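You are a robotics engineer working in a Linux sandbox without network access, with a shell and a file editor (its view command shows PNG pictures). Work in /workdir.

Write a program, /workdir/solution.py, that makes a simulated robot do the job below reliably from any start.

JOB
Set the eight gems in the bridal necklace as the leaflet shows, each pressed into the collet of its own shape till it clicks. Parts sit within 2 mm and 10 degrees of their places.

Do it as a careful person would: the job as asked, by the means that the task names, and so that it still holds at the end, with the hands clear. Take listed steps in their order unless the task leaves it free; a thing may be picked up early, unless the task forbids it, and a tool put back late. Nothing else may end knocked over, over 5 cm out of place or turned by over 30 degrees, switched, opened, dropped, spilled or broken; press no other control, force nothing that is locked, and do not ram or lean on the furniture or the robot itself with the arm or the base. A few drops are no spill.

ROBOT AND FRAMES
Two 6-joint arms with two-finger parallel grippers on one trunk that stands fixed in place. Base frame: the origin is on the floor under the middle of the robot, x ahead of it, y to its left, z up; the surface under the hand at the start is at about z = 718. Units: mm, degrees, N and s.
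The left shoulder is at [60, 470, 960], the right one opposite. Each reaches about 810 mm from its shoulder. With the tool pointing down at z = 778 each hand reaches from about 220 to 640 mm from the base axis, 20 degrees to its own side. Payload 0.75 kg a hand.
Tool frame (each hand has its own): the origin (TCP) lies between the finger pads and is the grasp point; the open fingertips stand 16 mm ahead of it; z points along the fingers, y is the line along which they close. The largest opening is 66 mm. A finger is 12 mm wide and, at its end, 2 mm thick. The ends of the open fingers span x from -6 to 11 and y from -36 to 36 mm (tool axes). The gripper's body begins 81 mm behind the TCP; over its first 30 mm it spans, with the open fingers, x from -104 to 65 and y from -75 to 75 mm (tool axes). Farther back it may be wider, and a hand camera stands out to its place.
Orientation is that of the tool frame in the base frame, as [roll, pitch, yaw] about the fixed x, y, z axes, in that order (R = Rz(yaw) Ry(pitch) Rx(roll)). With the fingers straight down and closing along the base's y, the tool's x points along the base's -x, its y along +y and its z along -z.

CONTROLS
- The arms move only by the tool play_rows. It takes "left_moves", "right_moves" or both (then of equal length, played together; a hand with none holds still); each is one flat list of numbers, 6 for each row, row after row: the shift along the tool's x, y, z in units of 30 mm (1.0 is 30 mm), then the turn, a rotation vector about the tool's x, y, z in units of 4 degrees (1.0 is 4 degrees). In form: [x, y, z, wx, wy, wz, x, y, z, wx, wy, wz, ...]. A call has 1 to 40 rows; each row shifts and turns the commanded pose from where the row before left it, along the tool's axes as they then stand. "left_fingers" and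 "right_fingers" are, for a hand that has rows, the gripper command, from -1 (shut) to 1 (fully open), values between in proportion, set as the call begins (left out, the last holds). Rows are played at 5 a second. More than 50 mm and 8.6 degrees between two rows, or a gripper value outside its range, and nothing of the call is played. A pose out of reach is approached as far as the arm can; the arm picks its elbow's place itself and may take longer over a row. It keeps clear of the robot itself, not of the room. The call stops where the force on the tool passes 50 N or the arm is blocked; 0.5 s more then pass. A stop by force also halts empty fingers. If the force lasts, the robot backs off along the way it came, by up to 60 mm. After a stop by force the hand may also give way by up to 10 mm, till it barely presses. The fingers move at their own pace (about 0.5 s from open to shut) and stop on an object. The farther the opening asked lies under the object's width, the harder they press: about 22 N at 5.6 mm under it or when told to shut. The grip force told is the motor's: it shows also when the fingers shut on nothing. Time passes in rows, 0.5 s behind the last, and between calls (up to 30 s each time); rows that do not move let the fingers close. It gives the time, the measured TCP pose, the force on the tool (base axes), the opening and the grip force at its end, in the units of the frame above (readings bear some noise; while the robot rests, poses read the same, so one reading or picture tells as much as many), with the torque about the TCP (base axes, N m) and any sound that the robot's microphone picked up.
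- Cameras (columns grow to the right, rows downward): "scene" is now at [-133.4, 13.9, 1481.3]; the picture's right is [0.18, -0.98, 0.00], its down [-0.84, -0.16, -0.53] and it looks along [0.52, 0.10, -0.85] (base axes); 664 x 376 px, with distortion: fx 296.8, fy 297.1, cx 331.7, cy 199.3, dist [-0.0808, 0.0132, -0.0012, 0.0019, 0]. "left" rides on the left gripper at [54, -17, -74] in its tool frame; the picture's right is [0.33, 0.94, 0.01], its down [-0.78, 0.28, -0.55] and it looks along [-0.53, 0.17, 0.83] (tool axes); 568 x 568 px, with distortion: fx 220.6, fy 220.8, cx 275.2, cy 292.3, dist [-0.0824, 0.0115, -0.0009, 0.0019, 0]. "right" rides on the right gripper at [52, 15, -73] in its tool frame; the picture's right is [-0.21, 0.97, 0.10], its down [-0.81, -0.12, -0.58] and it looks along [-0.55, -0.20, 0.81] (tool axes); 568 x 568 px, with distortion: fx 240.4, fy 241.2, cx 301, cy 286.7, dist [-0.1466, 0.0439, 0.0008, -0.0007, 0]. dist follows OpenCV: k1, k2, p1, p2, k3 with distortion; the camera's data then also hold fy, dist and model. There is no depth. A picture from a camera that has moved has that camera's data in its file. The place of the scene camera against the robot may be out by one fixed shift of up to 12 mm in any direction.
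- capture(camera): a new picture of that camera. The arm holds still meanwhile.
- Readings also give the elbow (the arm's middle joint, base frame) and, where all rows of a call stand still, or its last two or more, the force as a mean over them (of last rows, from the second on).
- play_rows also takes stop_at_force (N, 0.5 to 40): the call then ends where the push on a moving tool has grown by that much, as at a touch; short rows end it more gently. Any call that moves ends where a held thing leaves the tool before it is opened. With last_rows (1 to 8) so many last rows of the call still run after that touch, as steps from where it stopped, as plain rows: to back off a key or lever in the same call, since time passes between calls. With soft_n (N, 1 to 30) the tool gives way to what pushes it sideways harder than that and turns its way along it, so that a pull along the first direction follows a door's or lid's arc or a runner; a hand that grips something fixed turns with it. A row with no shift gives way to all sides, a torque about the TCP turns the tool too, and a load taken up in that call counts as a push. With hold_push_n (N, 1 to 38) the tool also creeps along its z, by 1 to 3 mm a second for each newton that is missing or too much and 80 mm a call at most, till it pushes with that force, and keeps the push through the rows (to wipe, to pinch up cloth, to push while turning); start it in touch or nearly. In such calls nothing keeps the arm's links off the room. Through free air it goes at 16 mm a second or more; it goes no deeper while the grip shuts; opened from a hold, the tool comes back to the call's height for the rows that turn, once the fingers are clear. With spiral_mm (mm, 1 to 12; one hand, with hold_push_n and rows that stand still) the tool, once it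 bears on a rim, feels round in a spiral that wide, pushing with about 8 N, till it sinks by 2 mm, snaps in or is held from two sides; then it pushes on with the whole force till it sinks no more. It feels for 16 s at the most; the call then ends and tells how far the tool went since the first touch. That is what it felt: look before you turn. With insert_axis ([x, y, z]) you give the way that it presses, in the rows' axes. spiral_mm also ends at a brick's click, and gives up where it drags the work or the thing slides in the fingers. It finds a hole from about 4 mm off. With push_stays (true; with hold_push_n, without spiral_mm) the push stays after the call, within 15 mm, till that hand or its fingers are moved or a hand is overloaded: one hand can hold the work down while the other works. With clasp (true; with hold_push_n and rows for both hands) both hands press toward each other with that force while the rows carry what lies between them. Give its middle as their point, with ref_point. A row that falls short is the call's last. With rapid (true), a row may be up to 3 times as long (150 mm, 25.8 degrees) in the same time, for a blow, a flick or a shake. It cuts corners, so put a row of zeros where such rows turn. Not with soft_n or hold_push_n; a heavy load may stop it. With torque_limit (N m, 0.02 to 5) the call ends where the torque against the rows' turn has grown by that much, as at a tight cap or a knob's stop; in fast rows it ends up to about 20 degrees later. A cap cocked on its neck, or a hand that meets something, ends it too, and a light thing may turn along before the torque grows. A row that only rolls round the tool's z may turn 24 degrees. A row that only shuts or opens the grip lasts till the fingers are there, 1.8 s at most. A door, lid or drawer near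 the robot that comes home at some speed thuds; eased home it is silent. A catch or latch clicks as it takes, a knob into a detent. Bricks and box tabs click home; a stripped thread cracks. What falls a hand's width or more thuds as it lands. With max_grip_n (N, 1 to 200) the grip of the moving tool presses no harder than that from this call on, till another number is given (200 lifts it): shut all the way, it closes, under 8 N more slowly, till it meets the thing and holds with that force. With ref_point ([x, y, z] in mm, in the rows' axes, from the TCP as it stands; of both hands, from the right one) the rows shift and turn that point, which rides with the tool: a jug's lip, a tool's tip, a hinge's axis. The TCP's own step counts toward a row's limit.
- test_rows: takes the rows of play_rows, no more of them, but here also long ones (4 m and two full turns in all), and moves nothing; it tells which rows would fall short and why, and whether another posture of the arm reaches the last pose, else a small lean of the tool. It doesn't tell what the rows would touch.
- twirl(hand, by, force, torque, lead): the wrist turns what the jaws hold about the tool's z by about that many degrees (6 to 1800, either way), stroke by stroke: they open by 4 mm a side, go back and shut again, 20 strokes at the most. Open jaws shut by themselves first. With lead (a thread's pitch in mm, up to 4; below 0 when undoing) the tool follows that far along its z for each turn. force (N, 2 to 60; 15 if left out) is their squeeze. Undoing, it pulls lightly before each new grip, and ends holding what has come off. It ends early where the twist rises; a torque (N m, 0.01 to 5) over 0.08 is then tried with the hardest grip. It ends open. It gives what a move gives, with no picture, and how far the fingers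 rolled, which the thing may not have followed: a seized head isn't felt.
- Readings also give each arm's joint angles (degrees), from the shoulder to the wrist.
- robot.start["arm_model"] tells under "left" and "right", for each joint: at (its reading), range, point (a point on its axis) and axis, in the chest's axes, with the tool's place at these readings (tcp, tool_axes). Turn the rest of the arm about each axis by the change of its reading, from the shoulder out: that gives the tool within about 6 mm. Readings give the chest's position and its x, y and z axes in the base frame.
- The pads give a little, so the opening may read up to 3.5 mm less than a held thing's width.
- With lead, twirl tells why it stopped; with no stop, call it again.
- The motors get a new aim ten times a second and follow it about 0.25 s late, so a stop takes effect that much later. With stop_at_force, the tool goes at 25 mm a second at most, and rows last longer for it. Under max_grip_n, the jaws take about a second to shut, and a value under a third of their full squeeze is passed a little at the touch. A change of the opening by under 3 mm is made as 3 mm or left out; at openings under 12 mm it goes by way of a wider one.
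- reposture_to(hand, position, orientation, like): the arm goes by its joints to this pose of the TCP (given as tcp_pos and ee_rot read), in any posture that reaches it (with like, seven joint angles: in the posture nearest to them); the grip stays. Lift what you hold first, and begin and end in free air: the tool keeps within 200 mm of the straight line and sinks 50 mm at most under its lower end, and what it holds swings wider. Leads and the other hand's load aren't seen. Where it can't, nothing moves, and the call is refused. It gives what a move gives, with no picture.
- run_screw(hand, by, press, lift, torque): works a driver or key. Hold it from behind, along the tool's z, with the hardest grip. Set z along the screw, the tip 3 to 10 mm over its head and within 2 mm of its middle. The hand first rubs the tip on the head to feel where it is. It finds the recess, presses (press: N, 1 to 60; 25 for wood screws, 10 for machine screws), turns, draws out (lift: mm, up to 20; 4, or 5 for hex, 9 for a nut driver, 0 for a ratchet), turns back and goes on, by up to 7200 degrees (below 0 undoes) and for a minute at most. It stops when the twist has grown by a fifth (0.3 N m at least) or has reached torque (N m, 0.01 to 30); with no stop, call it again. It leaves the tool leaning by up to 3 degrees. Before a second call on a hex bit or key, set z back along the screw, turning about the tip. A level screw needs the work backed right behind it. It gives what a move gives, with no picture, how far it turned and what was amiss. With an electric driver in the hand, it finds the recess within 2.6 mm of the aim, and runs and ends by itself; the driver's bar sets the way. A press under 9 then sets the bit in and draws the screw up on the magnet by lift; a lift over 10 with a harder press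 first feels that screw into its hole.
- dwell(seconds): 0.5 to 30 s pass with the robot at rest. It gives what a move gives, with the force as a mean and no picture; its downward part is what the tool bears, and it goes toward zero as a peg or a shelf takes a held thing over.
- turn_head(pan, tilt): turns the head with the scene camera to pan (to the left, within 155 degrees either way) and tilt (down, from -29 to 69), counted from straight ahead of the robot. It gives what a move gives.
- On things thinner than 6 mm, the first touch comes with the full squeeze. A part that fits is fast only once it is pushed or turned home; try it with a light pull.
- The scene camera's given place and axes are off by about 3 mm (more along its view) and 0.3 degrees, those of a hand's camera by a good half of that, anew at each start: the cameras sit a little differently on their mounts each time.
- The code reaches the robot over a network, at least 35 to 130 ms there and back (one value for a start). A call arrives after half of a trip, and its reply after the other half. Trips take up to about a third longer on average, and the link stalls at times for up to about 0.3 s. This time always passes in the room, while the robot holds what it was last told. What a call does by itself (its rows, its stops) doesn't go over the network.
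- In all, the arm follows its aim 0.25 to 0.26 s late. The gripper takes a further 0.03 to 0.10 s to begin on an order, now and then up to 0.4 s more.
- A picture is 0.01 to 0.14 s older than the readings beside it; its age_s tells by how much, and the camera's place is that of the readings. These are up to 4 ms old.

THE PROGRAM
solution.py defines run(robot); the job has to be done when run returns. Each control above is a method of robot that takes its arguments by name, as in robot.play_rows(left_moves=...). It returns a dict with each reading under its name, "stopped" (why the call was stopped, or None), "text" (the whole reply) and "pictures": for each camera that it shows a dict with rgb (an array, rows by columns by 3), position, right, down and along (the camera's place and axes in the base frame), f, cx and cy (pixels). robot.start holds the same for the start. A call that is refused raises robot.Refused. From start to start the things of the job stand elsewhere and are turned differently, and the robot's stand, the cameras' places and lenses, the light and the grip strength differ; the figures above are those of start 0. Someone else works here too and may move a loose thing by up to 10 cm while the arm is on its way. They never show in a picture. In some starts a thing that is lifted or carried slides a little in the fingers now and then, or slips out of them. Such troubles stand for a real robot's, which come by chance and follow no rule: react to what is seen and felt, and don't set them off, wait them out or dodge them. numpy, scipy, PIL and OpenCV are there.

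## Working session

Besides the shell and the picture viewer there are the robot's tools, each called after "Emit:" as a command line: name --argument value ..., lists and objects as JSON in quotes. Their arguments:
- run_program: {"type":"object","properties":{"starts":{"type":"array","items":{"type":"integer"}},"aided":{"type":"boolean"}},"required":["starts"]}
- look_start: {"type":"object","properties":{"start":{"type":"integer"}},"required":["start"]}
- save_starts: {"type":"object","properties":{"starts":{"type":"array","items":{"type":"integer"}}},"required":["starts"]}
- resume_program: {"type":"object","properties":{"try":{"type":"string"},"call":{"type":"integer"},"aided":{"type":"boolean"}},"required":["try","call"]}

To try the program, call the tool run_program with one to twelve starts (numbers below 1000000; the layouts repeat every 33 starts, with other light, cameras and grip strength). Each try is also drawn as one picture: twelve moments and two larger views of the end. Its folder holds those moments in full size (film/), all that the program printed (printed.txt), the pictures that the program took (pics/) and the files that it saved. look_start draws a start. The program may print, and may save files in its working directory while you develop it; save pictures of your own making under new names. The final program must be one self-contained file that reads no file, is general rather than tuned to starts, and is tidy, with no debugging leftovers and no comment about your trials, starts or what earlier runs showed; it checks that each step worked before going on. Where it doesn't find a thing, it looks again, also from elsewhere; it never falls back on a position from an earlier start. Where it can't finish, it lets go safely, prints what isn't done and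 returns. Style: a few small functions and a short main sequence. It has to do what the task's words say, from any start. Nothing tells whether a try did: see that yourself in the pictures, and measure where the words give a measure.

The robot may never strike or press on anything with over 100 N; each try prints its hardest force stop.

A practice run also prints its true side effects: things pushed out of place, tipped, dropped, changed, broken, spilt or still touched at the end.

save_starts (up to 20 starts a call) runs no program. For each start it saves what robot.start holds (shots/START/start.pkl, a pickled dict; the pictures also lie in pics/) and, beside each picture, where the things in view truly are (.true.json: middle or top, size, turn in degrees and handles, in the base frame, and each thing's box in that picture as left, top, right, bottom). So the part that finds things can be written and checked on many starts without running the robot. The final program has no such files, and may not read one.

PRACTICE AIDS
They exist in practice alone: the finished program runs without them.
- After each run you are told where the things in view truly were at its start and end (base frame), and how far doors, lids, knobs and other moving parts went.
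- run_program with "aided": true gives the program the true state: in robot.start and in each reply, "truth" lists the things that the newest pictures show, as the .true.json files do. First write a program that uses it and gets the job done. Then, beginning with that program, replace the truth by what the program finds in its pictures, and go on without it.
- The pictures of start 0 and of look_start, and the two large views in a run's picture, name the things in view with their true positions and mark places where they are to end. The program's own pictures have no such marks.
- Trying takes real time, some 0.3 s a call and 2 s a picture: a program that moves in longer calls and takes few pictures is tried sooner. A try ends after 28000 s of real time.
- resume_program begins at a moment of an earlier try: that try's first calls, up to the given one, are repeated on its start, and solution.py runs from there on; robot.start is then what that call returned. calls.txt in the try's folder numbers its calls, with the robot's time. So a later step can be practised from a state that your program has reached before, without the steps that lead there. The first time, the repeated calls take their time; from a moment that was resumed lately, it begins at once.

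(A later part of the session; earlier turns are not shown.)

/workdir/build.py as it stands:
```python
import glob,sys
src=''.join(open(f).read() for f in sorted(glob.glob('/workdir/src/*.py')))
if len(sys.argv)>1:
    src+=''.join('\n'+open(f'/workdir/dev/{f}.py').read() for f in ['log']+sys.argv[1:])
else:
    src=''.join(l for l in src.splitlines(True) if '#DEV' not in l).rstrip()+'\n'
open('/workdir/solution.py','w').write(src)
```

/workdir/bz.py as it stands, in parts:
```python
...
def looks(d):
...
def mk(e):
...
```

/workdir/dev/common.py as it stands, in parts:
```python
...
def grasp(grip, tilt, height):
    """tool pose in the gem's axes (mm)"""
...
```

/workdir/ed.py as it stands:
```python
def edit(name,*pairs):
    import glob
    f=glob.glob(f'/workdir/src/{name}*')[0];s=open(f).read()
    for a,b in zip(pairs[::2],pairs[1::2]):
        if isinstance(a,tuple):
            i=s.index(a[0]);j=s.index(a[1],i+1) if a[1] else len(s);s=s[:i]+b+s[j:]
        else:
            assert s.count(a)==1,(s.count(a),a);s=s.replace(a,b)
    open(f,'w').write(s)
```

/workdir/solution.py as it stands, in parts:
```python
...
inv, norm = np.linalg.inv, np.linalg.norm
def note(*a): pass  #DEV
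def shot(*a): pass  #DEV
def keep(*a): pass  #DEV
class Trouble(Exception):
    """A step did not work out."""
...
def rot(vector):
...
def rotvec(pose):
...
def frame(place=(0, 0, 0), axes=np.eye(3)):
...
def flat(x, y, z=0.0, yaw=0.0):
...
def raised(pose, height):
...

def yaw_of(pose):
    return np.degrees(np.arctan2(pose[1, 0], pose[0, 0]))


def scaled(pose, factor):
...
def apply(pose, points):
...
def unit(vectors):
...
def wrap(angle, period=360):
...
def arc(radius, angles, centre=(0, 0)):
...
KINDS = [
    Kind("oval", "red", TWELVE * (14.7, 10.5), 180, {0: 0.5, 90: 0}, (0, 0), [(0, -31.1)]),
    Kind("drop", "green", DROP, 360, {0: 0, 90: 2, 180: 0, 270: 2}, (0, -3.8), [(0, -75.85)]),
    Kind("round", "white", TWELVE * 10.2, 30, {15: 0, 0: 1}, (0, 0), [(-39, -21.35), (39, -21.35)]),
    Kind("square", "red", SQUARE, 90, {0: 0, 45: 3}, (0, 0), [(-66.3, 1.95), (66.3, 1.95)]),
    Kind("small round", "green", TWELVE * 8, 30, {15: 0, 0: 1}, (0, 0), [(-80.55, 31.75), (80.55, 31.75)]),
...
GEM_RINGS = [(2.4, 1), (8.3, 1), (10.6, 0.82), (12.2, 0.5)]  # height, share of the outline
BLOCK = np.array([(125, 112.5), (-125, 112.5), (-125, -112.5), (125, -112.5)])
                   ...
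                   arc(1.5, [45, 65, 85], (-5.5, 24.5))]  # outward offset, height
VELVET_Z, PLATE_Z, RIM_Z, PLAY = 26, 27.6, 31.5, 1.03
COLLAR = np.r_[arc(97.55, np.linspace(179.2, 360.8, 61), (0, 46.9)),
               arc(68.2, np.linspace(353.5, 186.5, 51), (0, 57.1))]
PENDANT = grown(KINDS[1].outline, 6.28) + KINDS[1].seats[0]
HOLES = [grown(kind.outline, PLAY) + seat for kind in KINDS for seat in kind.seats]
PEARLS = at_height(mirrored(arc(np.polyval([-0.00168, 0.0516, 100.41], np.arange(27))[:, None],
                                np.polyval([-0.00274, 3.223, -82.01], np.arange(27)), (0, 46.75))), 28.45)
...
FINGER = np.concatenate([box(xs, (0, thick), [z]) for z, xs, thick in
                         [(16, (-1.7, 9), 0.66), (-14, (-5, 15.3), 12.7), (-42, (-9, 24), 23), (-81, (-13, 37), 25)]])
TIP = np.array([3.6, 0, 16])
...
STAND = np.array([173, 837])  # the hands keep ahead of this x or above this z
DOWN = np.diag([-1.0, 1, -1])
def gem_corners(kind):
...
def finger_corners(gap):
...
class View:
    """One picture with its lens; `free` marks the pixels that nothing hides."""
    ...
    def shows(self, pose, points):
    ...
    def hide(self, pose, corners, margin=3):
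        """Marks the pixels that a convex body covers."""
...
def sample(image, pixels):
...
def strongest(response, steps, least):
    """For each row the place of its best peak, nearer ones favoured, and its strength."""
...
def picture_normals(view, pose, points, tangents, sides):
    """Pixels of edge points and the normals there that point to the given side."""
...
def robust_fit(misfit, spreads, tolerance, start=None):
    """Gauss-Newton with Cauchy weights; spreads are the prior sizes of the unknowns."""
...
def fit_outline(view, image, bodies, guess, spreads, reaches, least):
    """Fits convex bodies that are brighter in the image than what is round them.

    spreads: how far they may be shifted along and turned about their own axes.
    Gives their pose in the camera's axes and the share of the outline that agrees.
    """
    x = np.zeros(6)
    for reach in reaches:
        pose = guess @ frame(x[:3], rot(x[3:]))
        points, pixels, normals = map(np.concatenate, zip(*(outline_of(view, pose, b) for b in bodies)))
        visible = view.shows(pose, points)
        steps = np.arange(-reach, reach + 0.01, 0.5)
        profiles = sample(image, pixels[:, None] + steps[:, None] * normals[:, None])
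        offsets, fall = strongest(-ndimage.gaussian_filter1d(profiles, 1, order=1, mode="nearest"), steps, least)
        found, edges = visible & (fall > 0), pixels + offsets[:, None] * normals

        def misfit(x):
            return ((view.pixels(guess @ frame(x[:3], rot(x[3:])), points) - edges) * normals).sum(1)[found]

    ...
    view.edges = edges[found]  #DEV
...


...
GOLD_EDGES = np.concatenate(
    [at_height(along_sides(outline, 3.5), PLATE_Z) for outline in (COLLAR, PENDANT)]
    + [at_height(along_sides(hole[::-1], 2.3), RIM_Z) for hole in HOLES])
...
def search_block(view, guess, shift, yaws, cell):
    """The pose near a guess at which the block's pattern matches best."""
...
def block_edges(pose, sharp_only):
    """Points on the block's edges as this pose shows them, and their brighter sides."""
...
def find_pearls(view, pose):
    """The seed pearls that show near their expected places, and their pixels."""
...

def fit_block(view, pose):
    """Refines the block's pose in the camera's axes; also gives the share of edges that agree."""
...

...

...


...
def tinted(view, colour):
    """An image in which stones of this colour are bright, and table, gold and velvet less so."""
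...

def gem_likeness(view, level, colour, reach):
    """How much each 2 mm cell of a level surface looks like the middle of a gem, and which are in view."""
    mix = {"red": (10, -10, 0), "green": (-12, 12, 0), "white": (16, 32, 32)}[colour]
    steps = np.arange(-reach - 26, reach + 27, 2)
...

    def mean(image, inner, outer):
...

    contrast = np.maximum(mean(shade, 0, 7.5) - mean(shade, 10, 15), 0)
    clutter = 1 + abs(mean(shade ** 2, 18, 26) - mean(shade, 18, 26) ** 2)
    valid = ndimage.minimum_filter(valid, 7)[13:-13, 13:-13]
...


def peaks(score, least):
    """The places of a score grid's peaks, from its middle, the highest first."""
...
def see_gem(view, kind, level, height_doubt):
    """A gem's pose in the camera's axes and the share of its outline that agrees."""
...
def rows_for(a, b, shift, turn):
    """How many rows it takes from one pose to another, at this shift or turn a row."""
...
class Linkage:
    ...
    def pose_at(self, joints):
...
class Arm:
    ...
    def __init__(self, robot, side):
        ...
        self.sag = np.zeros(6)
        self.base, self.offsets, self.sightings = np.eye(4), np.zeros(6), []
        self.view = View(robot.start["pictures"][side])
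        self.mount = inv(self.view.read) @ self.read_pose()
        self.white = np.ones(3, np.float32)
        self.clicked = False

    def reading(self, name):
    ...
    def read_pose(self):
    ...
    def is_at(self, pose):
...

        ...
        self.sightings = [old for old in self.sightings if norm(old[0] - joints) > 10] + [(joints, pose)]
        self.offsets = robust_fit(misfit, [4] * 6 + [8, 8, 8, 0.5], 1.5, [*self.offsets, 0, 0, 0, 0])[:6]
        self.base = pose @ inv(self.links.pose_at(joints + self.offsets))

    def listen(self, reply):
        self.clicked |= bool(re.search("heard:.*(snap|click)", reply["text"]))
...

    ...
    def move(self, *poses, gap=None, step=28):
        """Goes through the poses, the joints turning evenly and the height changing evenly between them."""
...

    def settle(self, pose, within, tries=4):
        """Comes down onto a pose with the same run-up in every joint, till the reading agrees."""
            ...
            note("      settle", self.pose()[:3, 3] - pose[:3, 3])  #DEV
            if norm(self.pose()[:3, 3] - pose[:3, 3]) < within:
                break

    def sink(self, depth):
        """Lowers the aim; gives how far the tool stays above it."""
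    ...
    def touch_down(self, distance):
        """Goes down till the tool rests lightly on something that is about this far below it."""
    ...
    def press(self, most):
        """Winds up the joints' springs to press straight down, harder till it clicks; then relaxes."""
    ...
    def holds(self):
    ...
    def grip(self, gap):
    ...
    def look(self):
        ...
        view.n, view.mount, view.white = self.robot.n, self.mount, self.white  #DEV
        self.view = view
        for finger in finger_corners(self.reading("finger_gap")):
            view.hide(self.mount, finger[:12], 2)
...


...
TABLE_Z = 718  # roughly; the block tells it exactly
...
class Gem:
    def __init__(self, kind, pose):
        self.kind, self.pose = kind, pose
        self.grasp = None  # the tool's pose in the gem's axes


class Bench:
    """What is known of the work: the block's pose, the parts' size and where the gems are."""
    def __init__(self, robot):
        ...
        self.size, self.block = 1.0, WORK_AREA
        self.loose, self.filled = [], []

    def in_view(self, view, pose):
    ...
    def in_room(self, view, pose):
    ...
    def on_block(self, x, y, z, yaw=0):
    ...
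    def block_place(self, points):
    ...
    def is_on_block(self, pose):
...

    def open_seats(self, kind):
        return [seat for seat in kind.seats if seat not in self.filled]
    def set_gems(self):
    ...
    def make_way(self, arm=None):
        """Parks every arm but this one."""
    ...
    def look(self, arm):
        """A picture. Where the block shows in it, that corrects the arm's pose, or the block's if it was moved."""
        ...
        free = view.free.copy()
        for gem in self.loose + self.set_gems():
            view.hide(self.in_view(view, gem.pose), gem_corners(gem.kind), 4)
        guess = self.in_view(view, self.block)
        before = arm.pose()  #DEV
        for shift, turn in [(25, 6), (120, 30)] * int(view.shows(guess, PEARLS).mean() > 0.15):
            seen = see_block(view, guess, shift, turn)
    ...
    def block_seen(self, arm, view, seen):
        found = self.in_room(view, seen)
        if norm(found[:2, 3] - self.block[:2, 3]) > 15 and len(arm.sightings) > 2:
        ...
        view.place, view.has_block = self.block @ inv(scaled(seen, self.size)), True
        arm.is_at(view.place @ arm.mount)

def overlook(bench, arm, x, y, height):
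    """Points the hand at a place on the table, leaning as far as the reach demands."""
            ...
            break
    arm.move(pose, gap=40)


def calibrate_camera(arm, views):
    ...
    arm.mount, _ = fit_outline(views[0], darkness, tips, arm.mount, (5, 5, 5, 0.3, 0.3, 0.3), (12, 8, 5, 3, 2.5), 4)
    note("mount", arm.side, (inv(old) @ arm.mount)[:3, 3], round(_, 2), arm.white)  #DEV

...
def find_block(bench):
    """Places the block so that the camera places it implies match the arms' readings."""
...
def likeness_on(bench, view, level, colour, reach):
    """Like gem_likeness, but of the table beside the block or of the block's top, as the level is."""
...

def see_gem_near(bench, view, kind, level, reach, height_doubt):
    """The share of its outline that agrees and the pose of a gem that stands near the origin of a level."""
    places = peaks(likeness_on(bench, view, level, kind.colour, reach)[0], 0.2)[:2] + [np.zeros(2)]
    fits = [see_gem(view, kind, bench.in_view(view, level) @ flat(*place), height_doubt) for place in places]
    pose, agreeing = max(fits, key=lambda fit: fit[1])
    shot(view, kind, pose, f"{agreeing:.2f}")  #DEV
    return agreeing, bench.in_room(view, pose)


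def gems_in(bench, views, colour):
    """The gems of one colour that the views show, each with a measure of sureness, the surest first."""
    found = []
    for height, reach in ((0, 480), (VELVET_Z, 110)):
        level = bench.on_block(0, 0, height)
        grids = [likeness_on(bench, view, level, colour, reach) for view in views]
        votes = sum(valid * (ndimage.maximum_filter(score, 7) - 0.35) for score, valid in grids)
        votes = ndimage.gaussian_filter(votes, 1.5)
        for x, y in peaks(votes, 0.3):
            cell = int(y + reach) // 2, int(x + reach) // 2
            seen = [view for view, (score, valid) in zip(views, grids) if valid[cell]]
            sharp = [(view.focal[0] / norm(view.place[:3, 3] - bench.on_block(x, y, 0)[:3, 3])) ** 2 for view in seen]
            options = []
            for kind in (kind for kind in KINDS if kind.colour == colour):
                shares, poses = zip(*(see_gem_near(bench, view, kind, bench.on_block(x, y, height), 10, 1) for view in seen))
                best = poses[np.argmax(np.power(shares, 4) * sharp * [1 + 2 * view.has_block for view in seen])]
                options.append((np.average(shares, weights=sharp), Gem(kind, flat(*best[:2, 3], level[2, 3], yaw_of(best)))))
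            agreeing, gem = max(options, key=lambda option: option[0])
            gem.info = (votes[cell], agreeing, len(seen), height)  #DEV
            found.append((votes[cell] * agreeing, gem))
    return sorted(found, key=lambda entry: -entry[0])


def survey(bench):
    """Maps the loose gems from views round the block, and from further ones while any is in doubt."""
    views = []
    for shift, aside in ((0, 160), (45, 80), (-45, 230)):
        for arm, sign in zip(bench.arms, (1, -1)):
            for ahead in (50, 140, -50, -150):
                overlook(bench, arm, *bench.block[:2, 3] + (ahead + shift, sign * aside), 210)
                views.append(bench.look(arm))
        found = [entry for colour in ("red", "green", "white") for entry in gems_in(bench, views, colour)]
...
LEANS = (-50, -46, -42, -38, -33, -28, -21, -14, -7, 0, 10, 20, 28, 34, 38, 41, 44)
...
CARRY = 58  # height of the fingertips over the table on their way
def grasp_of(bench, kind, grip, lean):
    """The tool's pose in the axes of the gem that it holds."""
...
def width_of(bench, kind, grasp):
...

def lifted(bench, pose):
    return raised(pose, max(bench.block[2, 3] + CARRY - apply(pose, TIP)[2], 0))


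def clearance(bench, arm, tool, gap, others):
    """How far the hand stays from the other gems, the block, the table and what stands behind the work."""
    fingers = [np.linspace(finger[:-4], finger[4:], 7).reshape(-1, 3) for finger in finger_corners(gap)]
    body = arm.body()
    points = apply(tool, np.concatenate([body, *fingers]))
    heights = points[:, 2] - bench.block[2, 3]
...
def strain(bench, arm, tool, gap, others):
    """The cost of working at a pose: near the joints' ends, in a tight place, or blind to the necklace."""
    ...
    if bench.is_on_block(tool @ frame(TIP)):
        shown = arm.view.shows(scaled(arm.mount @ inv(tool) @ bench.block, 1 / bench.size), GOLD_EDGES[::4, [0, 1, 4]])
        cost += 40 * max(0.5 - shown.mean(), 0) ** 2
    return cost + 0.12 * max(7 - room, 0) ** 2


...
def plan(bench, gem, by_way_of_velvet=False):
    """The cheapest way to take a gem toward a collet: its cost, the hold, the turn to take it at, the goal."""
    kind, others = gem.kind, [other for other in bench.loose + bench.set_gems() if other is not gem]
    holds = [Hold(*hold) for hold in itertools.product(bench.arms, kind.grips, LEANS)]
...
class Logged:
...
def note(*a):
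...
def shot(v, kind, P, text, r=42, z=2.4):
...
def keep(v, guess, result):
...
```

```bash
cd /workdir && export OMP_NUM_THREADS=1 && cp -r src old/src_018 && cat > e.py <<'E'
from ed import edit
edit('b_','VELVET_Z, PLATE_Z, RIM_Z, PLAY = 26, 27.6, 31.5, 1.03',
'''VELVET_Z, PLATE_Z, RIM_Z, PLAY = 26, 27.6, 31.5, 1.03
LOOSE_Z = 29.1  # of a gem that lies in its collet but is not pressed home''')
edit('c_',
'''    x = np.zeros(6)
    for reach in reaches:
        pose = guess @ frame(x[:3], rot(x[3:]))
''','''    x = np.zeros(7)  # shift, turn, and by how many pixels the outline looks thinner
    for reach in reaches:
        pose = nudged(guess, x)
''',
('            return ((view.pixels(guess @',None),
'''            return (((view.pixels(nudged(guess, x), points) - edges) * normals).sum(1) - x[6])[found]

        x = robust_fit(misfit, np.divide([*spreads, 0.5], 3), max(0.4, reach / 5), x)
    return nudged(guess, x), (abs(misfit(x)) < 0.7).sum() / max(visible.sum(), len(points) / 3)


''')
edit('a_','def yaw_of(','''def nudged(pose, change):
    return pose @ frame(change[:3], rot(change[3:6]))


def yaw_of(''')
edit('d_',('def fit_block',None),'''def fit_block(view, guess, tilt_doubt):
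    """Refines the block's pose in the camera's axes; also gives the share of edges that agree."""
    x = np.zeros(7)
    for reach in (10, 7, 5, 3, 2.5, 2.5):
        pose = nudged(guess, x)
        points, sides = block_edges(pose, reach < 4)
        visible = view.shows(pose, points)
        if visible.sum() < 50:
            return pose, 0
        points, sides = points[visible], sides[visible]
        pixels, normals = picture_normals(view, pose, points, np.cross(sides, (0, 0, 1)), sides)
        steps = np.arange(-reach, reach + 0.01, 0.5)
        green = sample(view.rgb, pixels[:, None] + steps[:, None] * normals[:, None])[..., 1]
        offsets, strength = strongest(ndimage.gaussian_filter1d(green, 1, order=1, mode="nearest"), steps, 2)
        found, edges = strength > 0, pixels + offsets[:, None] * normals
        pearls, spots = find_pearls(view, pose) if reach < 4 else (PEARLS[:0], np.zeros((0, 2)))

        def misfit(x):
            across = ((view.pixels(nudged(guess, x), points) - edges) * normals).sum(1) + x[6] - 0.2
            return np.r_[across[found], (view.pixels(nudged(guess, x), pearls) - spots).ravel()]

        x = robust_fit(misfit, [20, 20, 20, tilt_doubt, tilt_doubt, 6, 0.1], max(0.35, reach / 4 - 0.5), x)
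    return nudged(guess, x), (abs(misfit(x)[:found.sum()]) < 0.8).sum() / np.mean([found.sum(), len(points)])


def see_block(view, guess, shift, turn, tilt_doubt=3.0):
    """The block's pose in the camera's axes, or None where it does not show well enough."""
    fits = [fit_block(view, guess, tilt_doubt)]
    for wide in (False, True):
        if fits[-1][1] > 0.8:
            break
        if wide:
            guess = search_block(view, guess, shift, range(-turn, turn + 1, 6), 3)
        fits.append(fit_block(view, search_block(view, guess, 15, (-3, 0, 3), 1.5), tilt_doubt))
        fits.append(fit_block(view, fits[-1][0], tilt_doubt))
    pose, agreeing = max(fits, key=lambda fit: fit[1])
    view.agreeing = agreeing  #DEV
    return pose if agreeing > 0.68 else None


''')
edit('e_',
'def gem_likeness(view, level, colour, reach):','def gem_likeness(view, level, colour, reach, on_block):',
'''    mix = {"red": (10, -10, 0), "green": (-12, 12, 0), "white": (16, 32, 32)}[colour]''',
'''    mix = {"red": (10, -10, 0), "green": (-12, 12, 0), "white": (-2, 0, 6) if on_block else (16, 32, 32)}[colour]''',
'''    clutter = 1 + abs(mean(shade ** 2, 18, 26) - mean(shade, 18, 26) ** 2)''',
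'''    clutter = 1 if on_block else 1 + abs(mean(shade ** 2, 18, 26) - mean(shade, 18, 26) ** 2)''')
edit('f_',
('        self.base, self.offsets','        self.white'),
'''        self.sightings, self.offsets = [], np.zeros(6)
        self.base = self.usual_base = np.eye(4)  # corrections that fit the last sighting, and all of them
        self.field = View(robot.start["pictures"][side])
        self.mount = inv(self.field.read) @ self.read_pose()
        self.mishaps = []  # poses at which something went wrong
''',
('        self.offsets = robust_fit','    def listen'),
'''        x = robust_fit(misfit, [4] * 6 + [8, 8, 8, 0.5], 1.5, [*self.offsets, 0, 0, 0, 0])
        self.offsets, self.usual_base = x[:6], flat(*x[6:])
        self.base = pose @ inv(self.links.pose_at(joints + self.offsets))

''',
'def settle(self, pose, within, tries=4):','def settle(self, pose, within, tries=6):',
'if norm(self.pose()[:3, 3] - pose[:3, 3]) < within:','if norm((self.pose()[:3, 3] - pose[:3, 3]) / within) < 1:',
'        self.view = view\n','')
edit('g_',
'''        self.grasp = None  # the tool's pose in the gem's axes
''','''        self.grasp = None  # the tool's pose in the gem's axes
        self.pressed = False  # in vain, where it lies now
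''',
'        self.loose, self.filled = [], []\n','        self.loose, self.filled, self.decoys = [], [], []\n',
'''    def open_seats(''','''    def resting(self, pose):
        """The pose of a gem that lies level on whatever is under this pose."""
        x, y, _ = self.block_place(pose[:3, 3])
        inside = [cv2.pointPolygonTest(np.float32(outline), (x, y), True) for outline in (BLOCK, COLLAR, PENDANT)]
        z = LOOSE_Z if max(inside[1:]) > -6 else VELVET_Z * (inside[0] > 0)
        return self.on_block(x, y, z, yaw_of(pose) - yaw_of(self.block))

    def others(self, gem):
        return [other for other in self.loose + self.set_gems() if other is not gem]

    def lose(self, gem, why):
        self.loose.remove(gem)
        self.decoys.append(gem.pose)
        raise Trouble(f"the {gem.kind.name} gem {why}")

    def open_seats(''',
('        for shift, turn in [(25','        keep('),
'''        if view.shows(guess, PEARLS).mean() > 0.2:
            seen = see_block(view, guess, 120, 30, 0.15 + 3 / (1 + len(arm.sightings)) ** 2)
            if seen is not None:
                self.block_seen(arm, view, scaled(seen, self.size))
''',
'        for gem in self.loose + self.set_gems():\n','        for gem in self.others(None):\n',
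('        found = self.in_room(view, seen)','        arm.is_at'),
'''        found = arm.usual_base @ inv(arm.base) @ view.place @ seen
        found = flat(*found[:2, 3], self.block[2, 3], yaw_of(found))
        if len(arm.sightings) > 2 and rows_for(self.block, found, 7, 2) > 1:
            for gem in self.loose:
                if self.is_on_block(gem.pose):
                    gem.pose = found @ inv(self.block) @ gem.pose
            self.block = found
            note("   BLOCK MOVED", view.n, self.block[:3, 3], round(yaw_of(found)))  #DEV
        view.place, view.has_block = self.block @ inv(seen), True
''',
'''    arm.move(pose, gap=40)
''','''    arm.base = arm.usual_base
    arm.move(raised(arm.pose(), max(TABLE_Z + 90 - arm.pose()[2, 3], 0)), pose, gap=40)
''',
'''    note("mount",''','''    arm.field.hide(arm.mount, np.concatenate(finger_corners(20)))
    note("mount",''',
'colour, reach)\n    view.free = free','colour, reach, bench.is_on_block(level))\n    view.free = free',
('def see_gem_near',None),
'''def see_gem_near(bench, view, kind, level, reach, height_doubt):
    """A gem near the origin of a level: how well its outline agrees, its likeness and its pose."""
    score = ndimage.maximum_filter(likeness_on(bench, view, level, kind.colour, reach)[0], 1)
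    fits = []
    for x, y in peaks(score, 0.2)[:3] + [(0, 0)]:
        pose, agreeing = see_gem(view, kind, bench.in_view(view, level) @ flat(x, y), height_doubt)
        fits.append((agreeing, score[int(y + reach) // 2, int(x + reach) // 2], bench.in_room(view, pose)))
    best = max(fits, key=lambda fit: fit[0] + fit[1] / 2)
    shot(view, kind, bench.in_view(view, best[2]), f"{best[0]:.2f} {best[1]:.2f}")  #DEV
    return best


def identify(bench, views, kinds, level):
    """The gem at a place, and how well its outline agrees with the views."""
    sharp = np.array([(view.focal[0] / norm(view.place[:3, 3] - level[:3, 3])) ** 2 for view in views])
    options = []
    for kind in kinds:
        shares, _, poses = zip(*(see_gem_near(bench, view, kind, level, 10, 1) for view in views))
        best = np.argmax(np.power(shares, 4) * sharp * [1 + 2 * view.has_block for view in views])
        options.append((np.average(shares, weights=sharp), Gem(kind, bench.resting(poses[best]))))
    return max(options, key=lambda option: option[0])


def gems_in(bench, views):
    """The gems that the views show, each with a measure of sureness, the surest first."""
    found = []
    for colour, (height, reach) in itertools.product(("red", "green", "white"), ((0, 480), (VELVET_Z, 120))):
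        kinds = [kind for kind in KINDS if kind.colour == colour and bench.open_seats(kind)]
        grids = [likeness_on(bench, view, bench.on_block(0, 0, height), colour, reach) for view in views]
        votes = sum(valid * (ndimage.maximum_filter(score, 7) - 0.35) for score, valid in grids)
        votes = ndimage.gaussian_filter(votes, 1.5)
        for x, y in peaks(votes, 0.1)[:5 * bool(kinds)]:
            cell = int(y + reach) // 2, int(x + reach) // 2
            seen = [view for view, (score, valid) in zip(views, grids) if valid[cell]] or views
            agreeing, gem = identify(bench, seen, kinds, bench.on_block(x, y, height))
            doubts = sum(norm(decoy[:2, 3] - gem.pose[:2, 3]) < 12 for decoy in bench.decoys)
            gem.info = (votes[cell], agreeing, len(seen), height)  #DEV
            found.append((votes[cell] * agreeing ** 2 * (agreeing / 4 if height else 1) / (1 + 2 * doubts), gem))
    return sorted(found, key=lambda entry: -entry[0])


def survey(bench):
    """Maps the loose gems from views round the block, and from further ones while any is in doubt."""
    views = []
    for shift, aside, least in ((0, 160, 0.3), (-45, 230, 0.2), (45, 80, 0.1)):
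        for arm, sign in zip(bench.arms, (1, -1)):
            for ahead in (50, 140, -50, -150):
                overlook(bench, arm, *bench.block[:2, 3] + (ahead + shift, sign * aside), 210)
                views.append(bench.look(arm))
        bench.loose = []
        for sureness, gem in gems_in(bench, views):
            note("  gem", gem.kind.name, gem.pose[:3, 3].round(), round(yaw_of(gem.pose)), np.array([sureness, *gem.info]))  #DEV
            wanted = len(bench.open_seats(gem.kind)) > sum(other.kind is gem.kind for other in bench.loose)
            apart = all(norm(other.pose[:2, 3] - gem.pose[:2, 3]) > 14 for other in bench.others(gem))
            if sureness > least and wanted and apart:
                bench.loose.append(gem)
        if len(bench.loose) + len(bench.filled) == len(HOLES):
            return


''',
'ndimage.maximum_filter(likeness_on(bench, view, level, kind.colour, reach)[0], 1)','likeness_on(bench, view, level, kind.colour, reach)[0]')
edit('h_',
('def lifted','def clearance'),'''def lifted(bench, pose):
    """The pose at carrying height, and clear of the edge of the robot's stand."""
    x, _, z = apply(pose, TIP)
    return flat(max(STAND[0] + 45 - x, 0), 0, max(bench.block[2, 3] + CARRY - z, 0)) @ pose


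''',
'np.concatenate([body, *fingers])','np.concatenate([body, *fingers, [TIP]])',
'''        shown = arm.view.shows(scaled(arm.mount @ inv(tool) @ bench.block, 1 / bench.size), GOLD_EDGES[::4, [0, 1, 4]])
        cost += 40 * max(0.5 - shown.mean(), 0) ** 2
    return cost + 0.12 * max(7 - room, 0) ** 2
''','''        shown = arm.field.shows(scaled(arm.mount @ inv(tool) @ bench.block, 1 / bench.size), PEARLS)
        cost += 40 * max(0.5 - shown.mean(), 0) ** 2
    return cost + 0.12 * max(7 - room, 0) ** 2 + sum(2 * (rows_for(bad, tool, 70, 15) < 1) for bad in arm.mishaps)
''',
'[other for other in bench.loose + bench.set_gems() if other is not gem]','bench.others(gem)')
E
python e.py; cat > src/i_work.py <<'E'
# ---------------------------------------------------------------- the work

def tip_height(arm):
    return apply(arm.pose(), np.concatenate(finger_corners(arm.reading("finger_gap"))))[:, 2].min()


def hover(bench, arm, pose, gap=None):
    """Rises and goes to the carrying height over a pose; a parked arm comes from above."""
    parked = arm not in bench.busy
    bench.make_way(arm)
    arm.base = arm.usual_base
    here, there = lifted(bench, arm.pose()), lifted(bench, pose)
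    arm.move(here, *[raised(there, 30)] * parked, there, gap=gap)


def look_at_necklace(bench, arm):
    view = bench.look(arm)
    if not view.has_block:
        raise Trouble("the necklace is not in view")
    return view


def touch_velvet(bench, arm):
    """Rests the fingertips on the velvet; gives how much farther from the camera they are than it looks."""
    ways = [(bench.on_block(*rest, VELVET_Z, yaw) @ frame(axes=rot((0, lean, 0)) @ DOWN) @ frame(-TIP), abs(lean))
            for rest in RESTS for yaw in range(0, 360, 30) for lean in LEANS]
    pose, _ = min(ways, key=lambda way: strain(bench, arm, way[0], 0, []) + way[1] / 20)
    hover(bench, arm, raised(pose, 50), gap=0)
    look_at_necklace(bench, arm)
    arm.move(raised(pose, 6))
    arm.touch_down(tip_height(arm) - apply(pose, TIP)[2])
    camera = look_at_necklace(bench, arm).place[2, 3]
    ratio = (camera - tip_height(arm)) / (camera - apply(pose, TIP)[2])
    note("size", arm.side, round(bench.size, 3), round(bench.size * ratio, 3), arm.reading("force"))  #DEV
    if abs(ratio - 1) > 0.06:
        raise Trouble("the fingertips did not come down on the velvet")
    return ratio


def measure_size(bench):
    """Finds the parts' exact size, and how far each camera is from its fingertips, by touch."""
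    ratios = [attempt(bench, 3, touch_velvet, arm) or 1 for arm in bench.arms]
    factor = np.mean(ratios)
    bench.size *= factor
    for arm, ratio in zip(bench.arms, ratios):
        cameras = [(joints, inv(bench.block) @ pose @ inv(arm.mount)) for joints, pose in arm.sightings]
        arm.mount = frame(apply(arm.mount, TIP) * (factor / ratio - 1)) @ arm.mount
        arm.sightings = [(joints, bench.block @ scaled(camera, factor) @ arm.mount) for joints, camera in cameras]


def find_again(bench, view, gem, reach, height_doubt):
    """Corrects a loose gem's pose from a picture, or strikes it off the map if it is gone."""
    height_doubt = 0.3 if view.has_block else height_doubt
    agreeing, likeness, pose = see_gem_near(bench, view, gem.kind, gem.pose, reach, height_doubt)
    turn = wrap(yaw_of(pose) - yaw_of(gem.pose), gem.kind.repeat)
    note("    found", view.n, f"{agreeing:.2f} {likeness:.2f}", pose[:3, 3] - gem.pose[:3, 3], round(turn, 1))  #DEV
    if agreeing + likeness / 2 < 0.6:
        bench.lose(gem, "is not where it was")
    gem.pose = bench.resting(flat(*pose[:3, 3], yaw_of(gem.pose) + turn))


def approach(bench, gem):
    """Brings an open hand over a gem; gives the arm and where its hold takes the gem."""
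    for _ in range(3):
        cost, hold, turn, goal = plan(bench, gem, bench.block_place(gem.pose[:3, 3])[2] > VELVET_Z + 1)
        if cost == np.inf:
            bench.lose(gem, "lies where no hand can take it")
        note("  plan", gem.kind.name, round(cost, 1), hold.arm.side, hold.grip, hold.lean, turn, goal.place)  #DEV
        gem.pose = before = gem.pose @ flat(0, 0, 0, turn)
        gem.grasp = grasp_of(bench, gem.kind, hold.grip, hold.lean)
        hover(bench, hold.arm, gem.pose @ gem.grasp, width_of(bench, gem.kind, gem.grasp) + 10)
        find_again(bench, bench.look(hold.arm), gem, 24, 2)
        if rows_for(before, gem.pose, 10, 10) < 1:
            break
    return hold.arm, goal


def open_and_rise(arm):
    arm.grip(arm.reading("finger_gap") + 8)
    arm.move(raised(arm.pose(), 6), raised(arm.pose(), 18), step=8)


def feel_table(bench, arm, gem):
    """Touches the table with the open fingers beside the gem, to learn the hand's height."""
    arm.settle(raised(gem.pose @ gem.grasp, 10), 2, tries=2)
    arm.touch_down(tip_height(arm) - gem.pose[2, 3])
    error = gem.pose[2, 3] - tip_height(arm)
    note("    touch", round(error, 1), arm.reading("force"))  #DEV
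    if abs(error) > 7:
        raise Trouble("the fingers did not come down beside the gem")
    arm.base = raised(arm.base, error - 0.4)
    find_again(bench, arm.look(), gem, 6, 0.3)


def pick(bench, arm, gem):
    """Takes the gem that the hand hovers over, and sees how it sits between the fingers."""
    arm.move(raised(gem.pose @ gem.grasp, 16), step=15)
    find_again(bench, bench.look(arm), gem, 10, 2)
    if not bench.is_on_block(gem.pose):
        feel_table(bench, arm, gem)
    arm.settle(gem.pose @ gem.grasp, (1.3, 1.3, 0.8))
    arm.grip(0)
    gem.pressed = False
    note("    grip", round(arm.reading("finger_gap") - width_of(bench, gem.kind, gem.grasp), 1), arm.reading("finger_force"))  #DEV
    if abs(arm.reading("finger_gap") + 1.3 - width_of(bench, gem.kind, gem.grasp)) > 3:
        open_and_rise(arm)
        bench.lose(gem, "was not between the fingers")
    view = bench.look(arm) if bench.is_on_block(gem.pose) else arm.look()
    seen, agreeing = fit_outline(view, tinted(view, gem.kind.colour), [gem_corners(gem.kind)],
                          bench.in_view(view, gem.pose), (3, 3, 0.1, 0.3, 0.3, 12), (6, 4, 3, 2, 2), 0.25)
    d = inv(gem.pose) @ bench.in_room(view, seen)  #DEV
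    note("    held", view.n, f"{agreeing:.2f}", d[:2, 3], rotvec(d).round(1)[2], (arm.mount @ np.eye(4))[0, 0] * 0 + (inv(arm.pose()) @ bench.in_room(view, seen))[:3, 3])  #DEV
    shot(view, gem.kind, seen, f"h{agreeing:.2f}")  #DEV
    gem.grasp = inv(bench.in_room(view, seen)) @ arm.pose()


def lower(bench, arm, gem, place, top):
    """Lowers the held gem onto a place of the block, past things as high as top; gives the height it rests at."""
    for height, within in ((top + 8, 2), (top + 3.5, (0.7, 0.7, 1.2)), (None, None)):
        gem.pose = arm.pose() @ inv(gem.grasp)
        bench.look(arm)
        if not arm.holds():
            raise Trouble(f"the {gem.kind.name} gem has slipped out")
        if height:
            arm.settle(bench.on_block(*place[:2], height, place[3]) @ gem.grasp, within)
        if height and height < top + 4:
            arm.sink(height - place[2] + 1.5)
    d = inv(bench.on_block(*place)) @ arm.pose() @ inv(gem.grasp); y = unit(gem.grasp[:2, 1])  #DEV
    note("   down", arm.robot.n, gem.kind.name[:2], arm.side[0], place[2], np.array([d[:2, 3] @ (y[1], -y[0]), d[:2, 3] @ y, d[2, 3]]).round(1), round(yaw_of(d)), arm.clicked)  #DEV
    return bench.block_place((arm.pose() @ inv(gem.grasp))[:3, 3])[2]


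def put_down(bench, arm, gem, place):
    hover(bench, arm, bench.on_block(*place) @ gem.grasp)
    lower(bench, arm, gem, place, VELVET_Z)


def put_in(bench, arm, gem, place):
    """Lowers the held gem into its collet, trying a little to either side if it rests on the rim."""
    hover(bench, arm, bench.on_block(*place) @ gem.grasp)
    along = np.r_[unit((flat(*place) @ gem.grasp)[:2, 0]), 0, 0]
    for shift in (0, 0, 1.5, -1.5):
        if lower(bench, arm, gem, place + shift * along, RIM_Z) < (LOOSE_Z + RIM_Z) / 2 or arm.clicked:
            return
    raise Trouble(f"the {gem.kind.name} gem does not go into its collet")


def carry(bench, arm, gem, goal):
    """Leaves the held gem at its goal, or on the velvet if that fails."""
    try:
        (put_in if goal.seat else put_down)(bench, arm, gem, goal.place)
    except Trouble:
        if arm.holds():
            places = [(*rest, VELVET_Z, yaw) for rest in RESTS for yaw in range(0, 360, 15)]
            costs = [strain(bench, arm, bench.on_block(*place) @ gem.grasp, 35, bench.others(gem)) for place in places]
            put_down(bench, arm, gem, places[np.argmin(costs)])
        raise
    finally:
        held = arm.pose() @ inv(gem.grasp)
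        gem.pose = bench.resting(held)
        if arm.holds() and held[2, 3] > gem.pose[2, 3] + 5:
            arm.touch_down(held[2, 3] - gem.pose[2, 3])
        open_and_rise(arm)


def seat_under(bench, gem):
    """The open collet of its own shape that a gem lies in, if any."""
    for seat in bench.open_seats(gem.kind):
        offset = inv(bench.on_block(*seat, LOOSE_Z)) @ gem.pose
        if norm(offset[:3, 3]) < 4 and abs(wrap(yaw_of(offset), gem.kind.repeat)) <= 15:
            return seat
    return None


def press_home(bench, arm, gem, seat):
    """Presses on the gem's table with the shut fingertips till it clicks."""
    gem.pressed = True
    arm.grip(0)
    bench.look(arm)
    tips = apply(arm.pose(), FINGER[:4])
    lowest = np.average(tips, 0, np.exp(2 * (tips[:, 2].min() - tips[:, 2])))
    top = bench.on_block(*np.add(seat, gem.kind.waist), LOOSE_Z + GEM_RINGS[-1][0])[:3, 3]
    arm.settle(raised(frame(top - lowest) @ arm.pose(), 3), (1, 1, 2))
    arm.touch_down(tip_height(arm) - top[2])
    note("    top", round(tip_height(arm) - top[2], 1))  #DEV
    arm.press(37)
    if not arm.clicked:
        raise Trouble(f"the {gem.kind.name} gem did not click")


def advance(bench, kind):
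    """Takes a gem of this kind a step on: into its collet, or to the velvet for another hold."""
    if not any(gem.kind is kind for gem in bench.loose):
        survey(bench)
    gems = [gem for gem in bench.loose if gem.kind is kind]
    if not gems:
        raise Trouble(f"no {kind.name} gem is to be seen")
    gem = max(gems, key=lambda gem: gem.pose[2, 3])
    arm, goal = approach(bench, gem)
    arm.clicked = False
    if gem.pressed or not seat_under(bench, gem):
        pick(bench, arm, gem)
        carry(bench, arm, gem, goal)
    seat = seat_under(bench, gem)
    if seat:
        if not arm.clicked:
            press_home(bench, arm, gem, seat)
        bench.loose.remove(gem)
        bench.filled.append(seat)
        note("SET", kind.name, arm.robot.n, arm.reply["time"])  #DEV
    return seat


def attempt(bench, tries, step, subject):
    """Repeats a step till it gives a result; poses where it fails are shunned from then on."""
    for _ in range(tries):
        try:
            result = step(bench, subject)
            if result:
                return result
        except Trouble as trouble:
            note("TROUBLE", bench.arms[0].robot.n, str(trouble)[:150])  #DEV
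            for arm in bench.busy:
                arm.mishaps.append(arm.pose())
    return None


def run(robot):
    robot = Logged(robot)  #DEV
    bench = Bench(robot)
    try:
        find_block(bench)
        measure_size(bench)
        for kind in KINDS:
            for _ in kind.seats:
                if not attempt(bench, 9, advance, kind):
                    raise Trouble(f"a {kind.name} gem could not be set")
        print("All eight gems are set.")
    except Trouble as trouble:
        print(f"Stopped: {trouble}. Not set:", ", ".join(kind.name for kind in KINDS for _ in bench.open_seats(kind)))
    attempt(bench, 1, Bench.make_way, None)
E
cat > dev/exp7.py <<'E'
_put = put_in; _done = []
def put_in(bench, arm, gem, place):
    if place[:2] in _done: return _put(bench, arm, gem, place)
    _done.append(place[:2]); i = len(_done)
    o = arc((2.5, 3.5, 3, 6)[i % 4], [i * 100])[0]
    note('OFFSET', o)
    hover(bench, arm, bench.on_block(*place) @ gem.grasp)
    lower(bench, arm, gem, place + np.r_[o, 0, 0], RIM_Z)
E
python build.py exp7; python -m pyflakes solution.py; cat > t35.py <<'E'
from bz import *
for d,ns in (('018_start99',(31,34)),('018_start104',(17,19,148,154,322,372,482)),('018_start116',(88,242,245,272,367,401,551)),('018_start121',(19,140,310))):
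    K=looks(d)
    for n in ns:
        v,g,r=mk(K[n]);P=see_block(v,g,120,30,.2);print(d[-3:],n,f'{v.agreeing:.2f}',None if P is None else (inv(P)-inv(g))[:3,3].round(1),end='; ')
E
python t35.py
```

```text
t99 31 0.91 [-2.  -2.1  0.1]; t99 34 0.99 [-2.4 -2.2 -0.7]; 104 17 0.81 [-2.2  4.2 -0.9]; 104 19 0.74 [1.4 3.  0.4]; 104 148 0.78 [3.5 1.7 1.6]; 104 154 0.76 [0.3 0.  0.4]; 104 322 0.79 [ 0.2  0.2 -0. ]; 104 372 0.50 None; 104 482 0.98 [ 11.1 -14.8  -0.3]; 116 88 0.80 [-1.4 -0.5  0.3]; 116 242 0.81 [0.5 0.2 0.5]; 116 245 0.74 [1.  1.3 1.7]; 116 272 0.56 None; 116 367 0.76 [0.3 0.3 0.6]; 116 401 0.79 [-0.3  1.8  0.3]; 116 551 0.76 [ 1.2 -0.5  0.7]; 121 19 0.77 [-0.9  0.3  1.2]; 121 140 0.79 [-4.7  0.1 -1.6]; 121 310 0.51 None; 
python3.13: No module named pyflakes
```

```bash
cd /workdir && cat > e.py <<'E'
from ed import edit
edit('d_','''    for wide in (False, True):
        if fits[-1][1] > 0.8:
''','''    for wide, enough in ((False, 0.8), (True, 0.68)):
        if max(fit[1] for fit in fits) > enough:
''')
edit('i_',('    for height, within in ((top','    d = inv(bench.on_block(*place))'),
'''    for height, within in ((top + 8, 2), (top + 3.5, (0.7, 0.7, 1.2))):
        bench.look(arm)
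        arm.settle(bench.on_block(*place[:2], height, place[3]) @ gem.grasp, within)
    arm.sink(height - place[2] + 1.5)
    bench.look(arm)
    if not arm.holds():
        raise Trouble(f"the {gem.kind.name} gem has slipped out")
''','(arm.mount @ np.eye(4))[0, 0] * 0 + ','')
E
python e.py; python build.py exp7
```

```text
(no output)
```

Emit:
run_program --starts '[99,104,121,100]' --aided true

```text
start 99: the program ran to its end; ended at 846 s after 477 calls; force stops 0; side effects: none; picture: runs/019_start99/film.png
truly, at the start (base frame, mm): oval gem middle [507.0, 188.0, 724.0], turned 64.0 degrees; drop gem middle [441.0, -264.0, 724.0], turned 7.0 degrees; round gem middle [440.0, 281.0, 724.0], turned -122.0 degrees; round gem middle [580.0, 188.0, 724.0], turned 172.0 degrees; square gem middle [513.0, -144.0, 724.0], turned -154.0 degrees; square gem middle [590.0, 116.0, 724.0], turned 71.0 degrees; small round gem middle [381.0, -196.0, 724.0], turned -145.0 degrees; small round gem middle [264.0, -181.0, 724.0], turned -171.0 degrees; necklace setting block middle [427.0, 39.0, 733.0], turned -93.0 degrees; leaflet middle [773.0, -60.0, 860.0], turned -101.0 degrees; scrap tray middle [494.0, 484.0, 733.0], turned -43.0 degrees
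truly, at the end (base frame, mm): oval gem middle [395.0, 42.0, 751.0], turned 85.0 degrees; drop gem middle [351.0, 45.0, 751.0], turned -94.0 degrees; round gem middle [402.0, 4.0, 751.0], turned -98.0 degrees; round gem middle [406.0, 80.0, 751.0], turned -3.0 degrees; square gem middle [423.0, -23.0, 751.0], turned 175.0 degrees; square gem middle [430.0, 105.0, 751.0], turned -4.0 degrees; small round gem middle [460.0, 117.0, 751.0], turned 145.0 degrees; small round gem middle [451.0, -39.0, 751.0], turned 118.0 degrees; scrap tray middle [494.0, 484.0, 733.0], turned -43.0 degrees
All eight gems are set.

start 104: the program ran to its end; ended at 772 s after 431 calls; force stops 0; side effects: none; picture: runs/019_start104/film.png
truly, at the start (base frame, mm): oval gem middle [340.0, 236.0, 732.0], turned 173.0 degrees; drop gem middle [526.0, 90.0, 732.0], turned -141.0 degrees; round gem middle [470.0, -229.0, 732.0], turned 82.0 degrees; round gem middle [478.0, 117.0, 732.0], turned -78.0 degrees; square gem middle [552.0, -70.0, 732.0], turned -26.0 degrees; square gem middle [383.0, -254.0, 732.0], turned -107.0 degrees; small round gem middle [322.0, -276.0, 732.0], turned 95.0 degrees; small round gem middle [254.0, 30.0, 732.0], turned 26.0 degrees; necklace setting block middle [394.0, -62.0, 741.0], turned -87.0 degrees; leaflet middle [727.0, -80.0, 865.0], turned -90.0 degrees
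truly, at the end (base frame, mm): oval gem middle [371.0, -50.0, 758.0], turned -91.0 degrees; drop gem middle [329.0, -52.0, 758.0], turned -89.0 degrees; round gem middle [379.0, -13.0, 758.0], turned 2.0 degrees; round gem middle [382.0, -87.0, 758.0], turned 32.0 degrees; square gem middle [405.0, -112.0, 758.0], turned 93.0 degrees; square gem middle [400.0, 14.0, 758.0], turned 93.0 degrees; small round gem middle [433.0, -124.0, 758.0], turned 9.0 degrees; small round gem middle [428.0, 28.0, 758.0], turned 122.0 degrees; scrap tray middle [474.0, 441.0, 739.0], turned -56.0 degrees; knurled dome nut middle [300.0, 658.0, 791.0], turned -94.0 degrees; minute hand middle [320.0, 657.0, 781.0], turned -94.0 degrees; hour hand middle [312.0, 658.0, 772.0], turned -94.0 degrees; knurled ring nut middle [300.0, 658.0, 763.0], turned -94.0 degrees; stained dial middle [300.0, 658.0, 764.0], turned -94.0 degrees; onyx clock case middle [294.0, 659.0, 758.0], turned -94.0 degrees; necklace setting block middle [400.0, -49.0, 741.0], turned -88.0 degrees
All eight gems are set.

start 121: the program ran to its end; ended at 1032 s after 637 calls; force stops 0; side effects: none; picture: runs/019_start121/film.png
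truly, at the start (base frame, mm): oval gem middle [358.0, 110.0, 728.0], turned -14.0 degrees; drop gem middle [459.0, 136.0, 728.0], turned -80.0 degrees; round gem middle [428.0, 80.0, 728.0], turned 173.0 degrees; round gem middle [307.0, -372.0, 728.0], turned 97.0 degrees; square gem middle [414.0, -289.0, 728.0], turned -121.0 degrees; square gem middle [458.0, -279.0, 728.0], turned -42.0 degrees; small round gem middle [481.0, 86.0, 728.0], turned 89.0 degrees; necklace setting block middle [394.0, -94.0, 738.0], turned -104.0 degrees; leaflet middle [718.0, -277.0, 863.0], turned -105.0 degrees
truly, at the end (base frame, mm): oval gem middle [382.0, -53.0, 758.0], turned -103.0 degrees; drop gem middle [336.0, -41.0, 758.0], turned -104.0 degrees; round gem middle [403.0, -16.0, 758.0], turned 165.0 degrees; round gem middle [381.0, -96.0, 758.0], turned -106.0 degrees; square gem middle [434.0, 5.0, 758.0], turned 75.0 degrees; square gem middle [398.0, -130.0, 758.0], turned -104.0 degrees; small round gem middle [468.0, 12.0, 758.0], turned -14.0 degrees; scrap tray middle [546.0, 364.0, 735.0], turned -144.0 degrees; necklace setting block middle [414.0, -62.0, 738.0], turned -105.0 degrees
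All eight gems are set.

start 100: the program ran to its end; ended at 1286 s after 724 calls; force stops 0; side effects: none; picture: runs/019_start100/film.png
truly, at the start (base frame, mm): oval gem middle [418.0, -203.0, 725.0], turned -85.0 degrees; drop gem middle [440.0, 291.0, 725.0], turned 79.0 degrees; round gem middle [324.0, 117.0, 725.0], turned 157.0 degrees; round gem middle [519.0, -171.0, 725.0], turned 0.0 degrees; square gem middle [421.0, -64.0, 725.0], turned -89.0 degrees; square gem middle [452.0, 442.0, 725.0], turned -142.0 degrees; small round gem middle [609.0, -64.0, 725.0], turned -47.0 degrees; small round gem middle [468.0, 351.0, 725.0], turned -26.0 degrees; necklace setting block middle [481.0, 130.0, 735.0], turned -79.0 degrees; leaflet middle [738.0, 76.0, 856.0], turned -80.0 degrees
truly, at the end (base frame, mm): oval gem middle [447.0, 124.0, 755.0], turned -77.0 degrees; drop gem middle [401.0, 115.0, 755.0], turned -79.0 degrees; round gem middle [449.0, 166.0, 755.0], turned 160.0 degrees; round gem middle [521.0, -19.0, 725.0], turned -21.0 degrees; square gem middle [421.0, -64.0, 725.0], turned -89.0 degrees; square gem middle [452.0, 442.0, 725.0], turned -142.0 degrees; small round gem middle [468.0, 351.0, 725.0], turned -26.0 degrees; scrap tray middle [412.0, 630.0, 734.0], turned -64.0 degrees; necklace setting block middle [479.0, 130.0, 735.0], turned -79.0 degrees
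Stopped: a round gem could not be set. Not set: round, square, square, small round, small round
```

```bash
cd /workdir && for r in 99 104 121 100; do grep -E "down|top|SET|TROUBLE|size" runs/019_start$r/o.txt | tr -s ' ' | sed -E 's/ down [0-9]+ //;s/ 27.6 //;s/ False//;s/SET.*/SET/;s/\[ /[/;s/the //;s/TROUBLE/T/' | cut -c1-60 | tr '\n' ';'; echo; echo; done
```

```text
size left 0.968 0.945 [-0.5 2.2 16.5];size right 0.968 0.956 [0. -0.8 10.3];OFFSET;ov l[0.6 -0.8 4. ] 0; top 0.4;SET;OFFSET;dr r[0. -0.1 4.4] 0; top -0.2;SET;OFFSET;ro l[-2. 1. 3.7] 0; top 1.7;T 149 round gem did not click;ro l 26 [-0. -0.4 -0.5] 0;ro l[-0.4 0.3 1.2] 0; top -0.6;SET;OFFSET;ro l[-1.6 -1.2 3.4] 0; top -1.2;SET;OFFSET;sq r[0.5 -0.5 4.6] 0; top -0.3;SET;OFFSET;sq l[0.2 0.4 3.5] 0; top -1.0;SET;OFFSET;sm r[0.3 1.6 4.3] 0;sm r 26 [0.1 0.3 -1.9] 0;OFFSET;sm l[1.1 -0.7 3.8] 0; top 2.1;T 392 small round gem did not click;sm l 26 [-0.7 0.1 -0.3] 0;sm l[-0. 0.1 1.6] 0; top -0.0;SET;sm r[0.9 -0. 2.1] 0; top 0.4;SET;

size left 0.927 0.944 [-0.9 3.1 14. ];size right 0.927 0.929 [-1.1 -1. 10.9];OFFSET;ov l[-1.5 -0.8 4.1] 0; top 0.4;SET;dr l 26 [0.4 0.7 0.2] 0;OFFSET;dr r[-0.8 -1.5 3.5] 0; top 0.5;SET;OFFSET;ro l[1.5 -0.1 3.8] 0;ro r 26 [1. 0.6 1.7] 0;OFFSET;ro r[1.7 1.9 3. ] 0; top 0.6;SET;ro r[-0.2 -0.5 2.3] 0; top 0.5;SET;OFFSET;sq r[0.4 0. 6.3] 0; top 1.7;SET;OFFSET;sq r[1.5 -0.4 2.8] 0; top 0.9;SET;OFFSET;sm r[-2.5 -1.1 4. ] 0;sm r 26 [0.3 0.1 -1.7] 0;sm r[0.6 0.1 1.7] 0; top 0.8;SET;OFFSET;sm l[-0. -2. 1.7] 0; top 0.3;SET;

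size left 1.051 1.046 [-0.6 0.2 8. ];size right 1.051 1.059 [-2.5 -2.3 16. ];OFFSET;ov r[-1.2 -3.1 4.7] 0; top 1.5;T 77 oval gem did not click;ov r 26 [-0.4 0.5 0.6] 0;ov r[-0.2 -0.4 1.5] 0; top -0.1;SET;T 127 drop gem is not where it was;OFFSET;dr l[-0.6 3.1 2.2] 0; top 0.7;SET;OFFSET;ro r[-2. -0.7 5.8] 0; top 0.2;SET;OFFSET;ro l[-2.8 1.4 7.8] 0;ro r 26 [-0.1 0.7 -1.6] 0;ro r[-0.2 0.4 1.7] 0; top 0.4;SET;OFFSET;sq r[-0.3 0.4 4.2] 0; top 0.7;T 302 square gem did not click;sq r 26 [0.4 0.9 2.5] 0;OFFSET;sq r[-1. -0.4 4. ] 0; top 0.1;SET;sq r[0. -0.1 5.5] 0;sq r[0. -0.1 5.5] 0;sq r[1.6 -0. 5.5] 0;sq r[-1.5 -0.4 5.5] 0;sq r 26 [-0.9 -1.1 3.9] 1;T 404 square gem does not go into its collet;sq r[-0.1 -0. 1.4] 0; top 0.4;SET;OFFSET;sm l[1.7 -0.4 4.4] 0;sm r 26 [-0.4 -0.3 -1.5] 0;OFFSET;sm r[0.7 -0. 3.9] 0; top 2.9;T 498 small round gem did not click;sm r 26 [0.2 -0.5 2.2] 0;sm r[0.6 0.4 1.3] 0; top 0.2;SET;sm r[-0.9 0.4 5.6] 0;sm r[-0.9 0.4 5.6] 0;sm r[0.3 0.4 5.7] 0;sm r[-3. 0.6 5.5] 0;sm r 26 [0.7 -1. 3.6] 0;T 605 small round gem does not go into its collet;sm l[0.9 0.4 1.5] 0; top 0.4;SET;

size left 1.019 1.008 [-4. 2.9 13.3];size right 1.019 1.034 [-8.8 -11.3 6.1];T 47 oval gem is not where it was;ov r 26 [1.2 0.9 -0. ] 0;OFFSET;ov l[0.6 0.2 3.7] 0; top -0.1;SET;OFFSET;dr l[0.1 1.9 3.9] 0; top 0.4;SET;T 165 right arm stopped: stopped in row 40 (right hand): the;T 168 round gem is not where it was;OFFSET;ro l[-0.2 0.9 4.4] 0;ro l 26 [0.3 -0.2 -0.3] 0;ro l[-0.3 0.2 1.7] 0; top 0.2;SET;T 291 no round gem is to be seen;T 345 no round gem is to be seen;T 399 no round gem is to be seen;T 453 no round gem is to be seen;T 507 no round gem is to be seen;T 561 no round gem is to be seen;T 615 no round gem is to be seen;T 669 no round gem is to be seen;T 723 no round gem is to be seen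;
```

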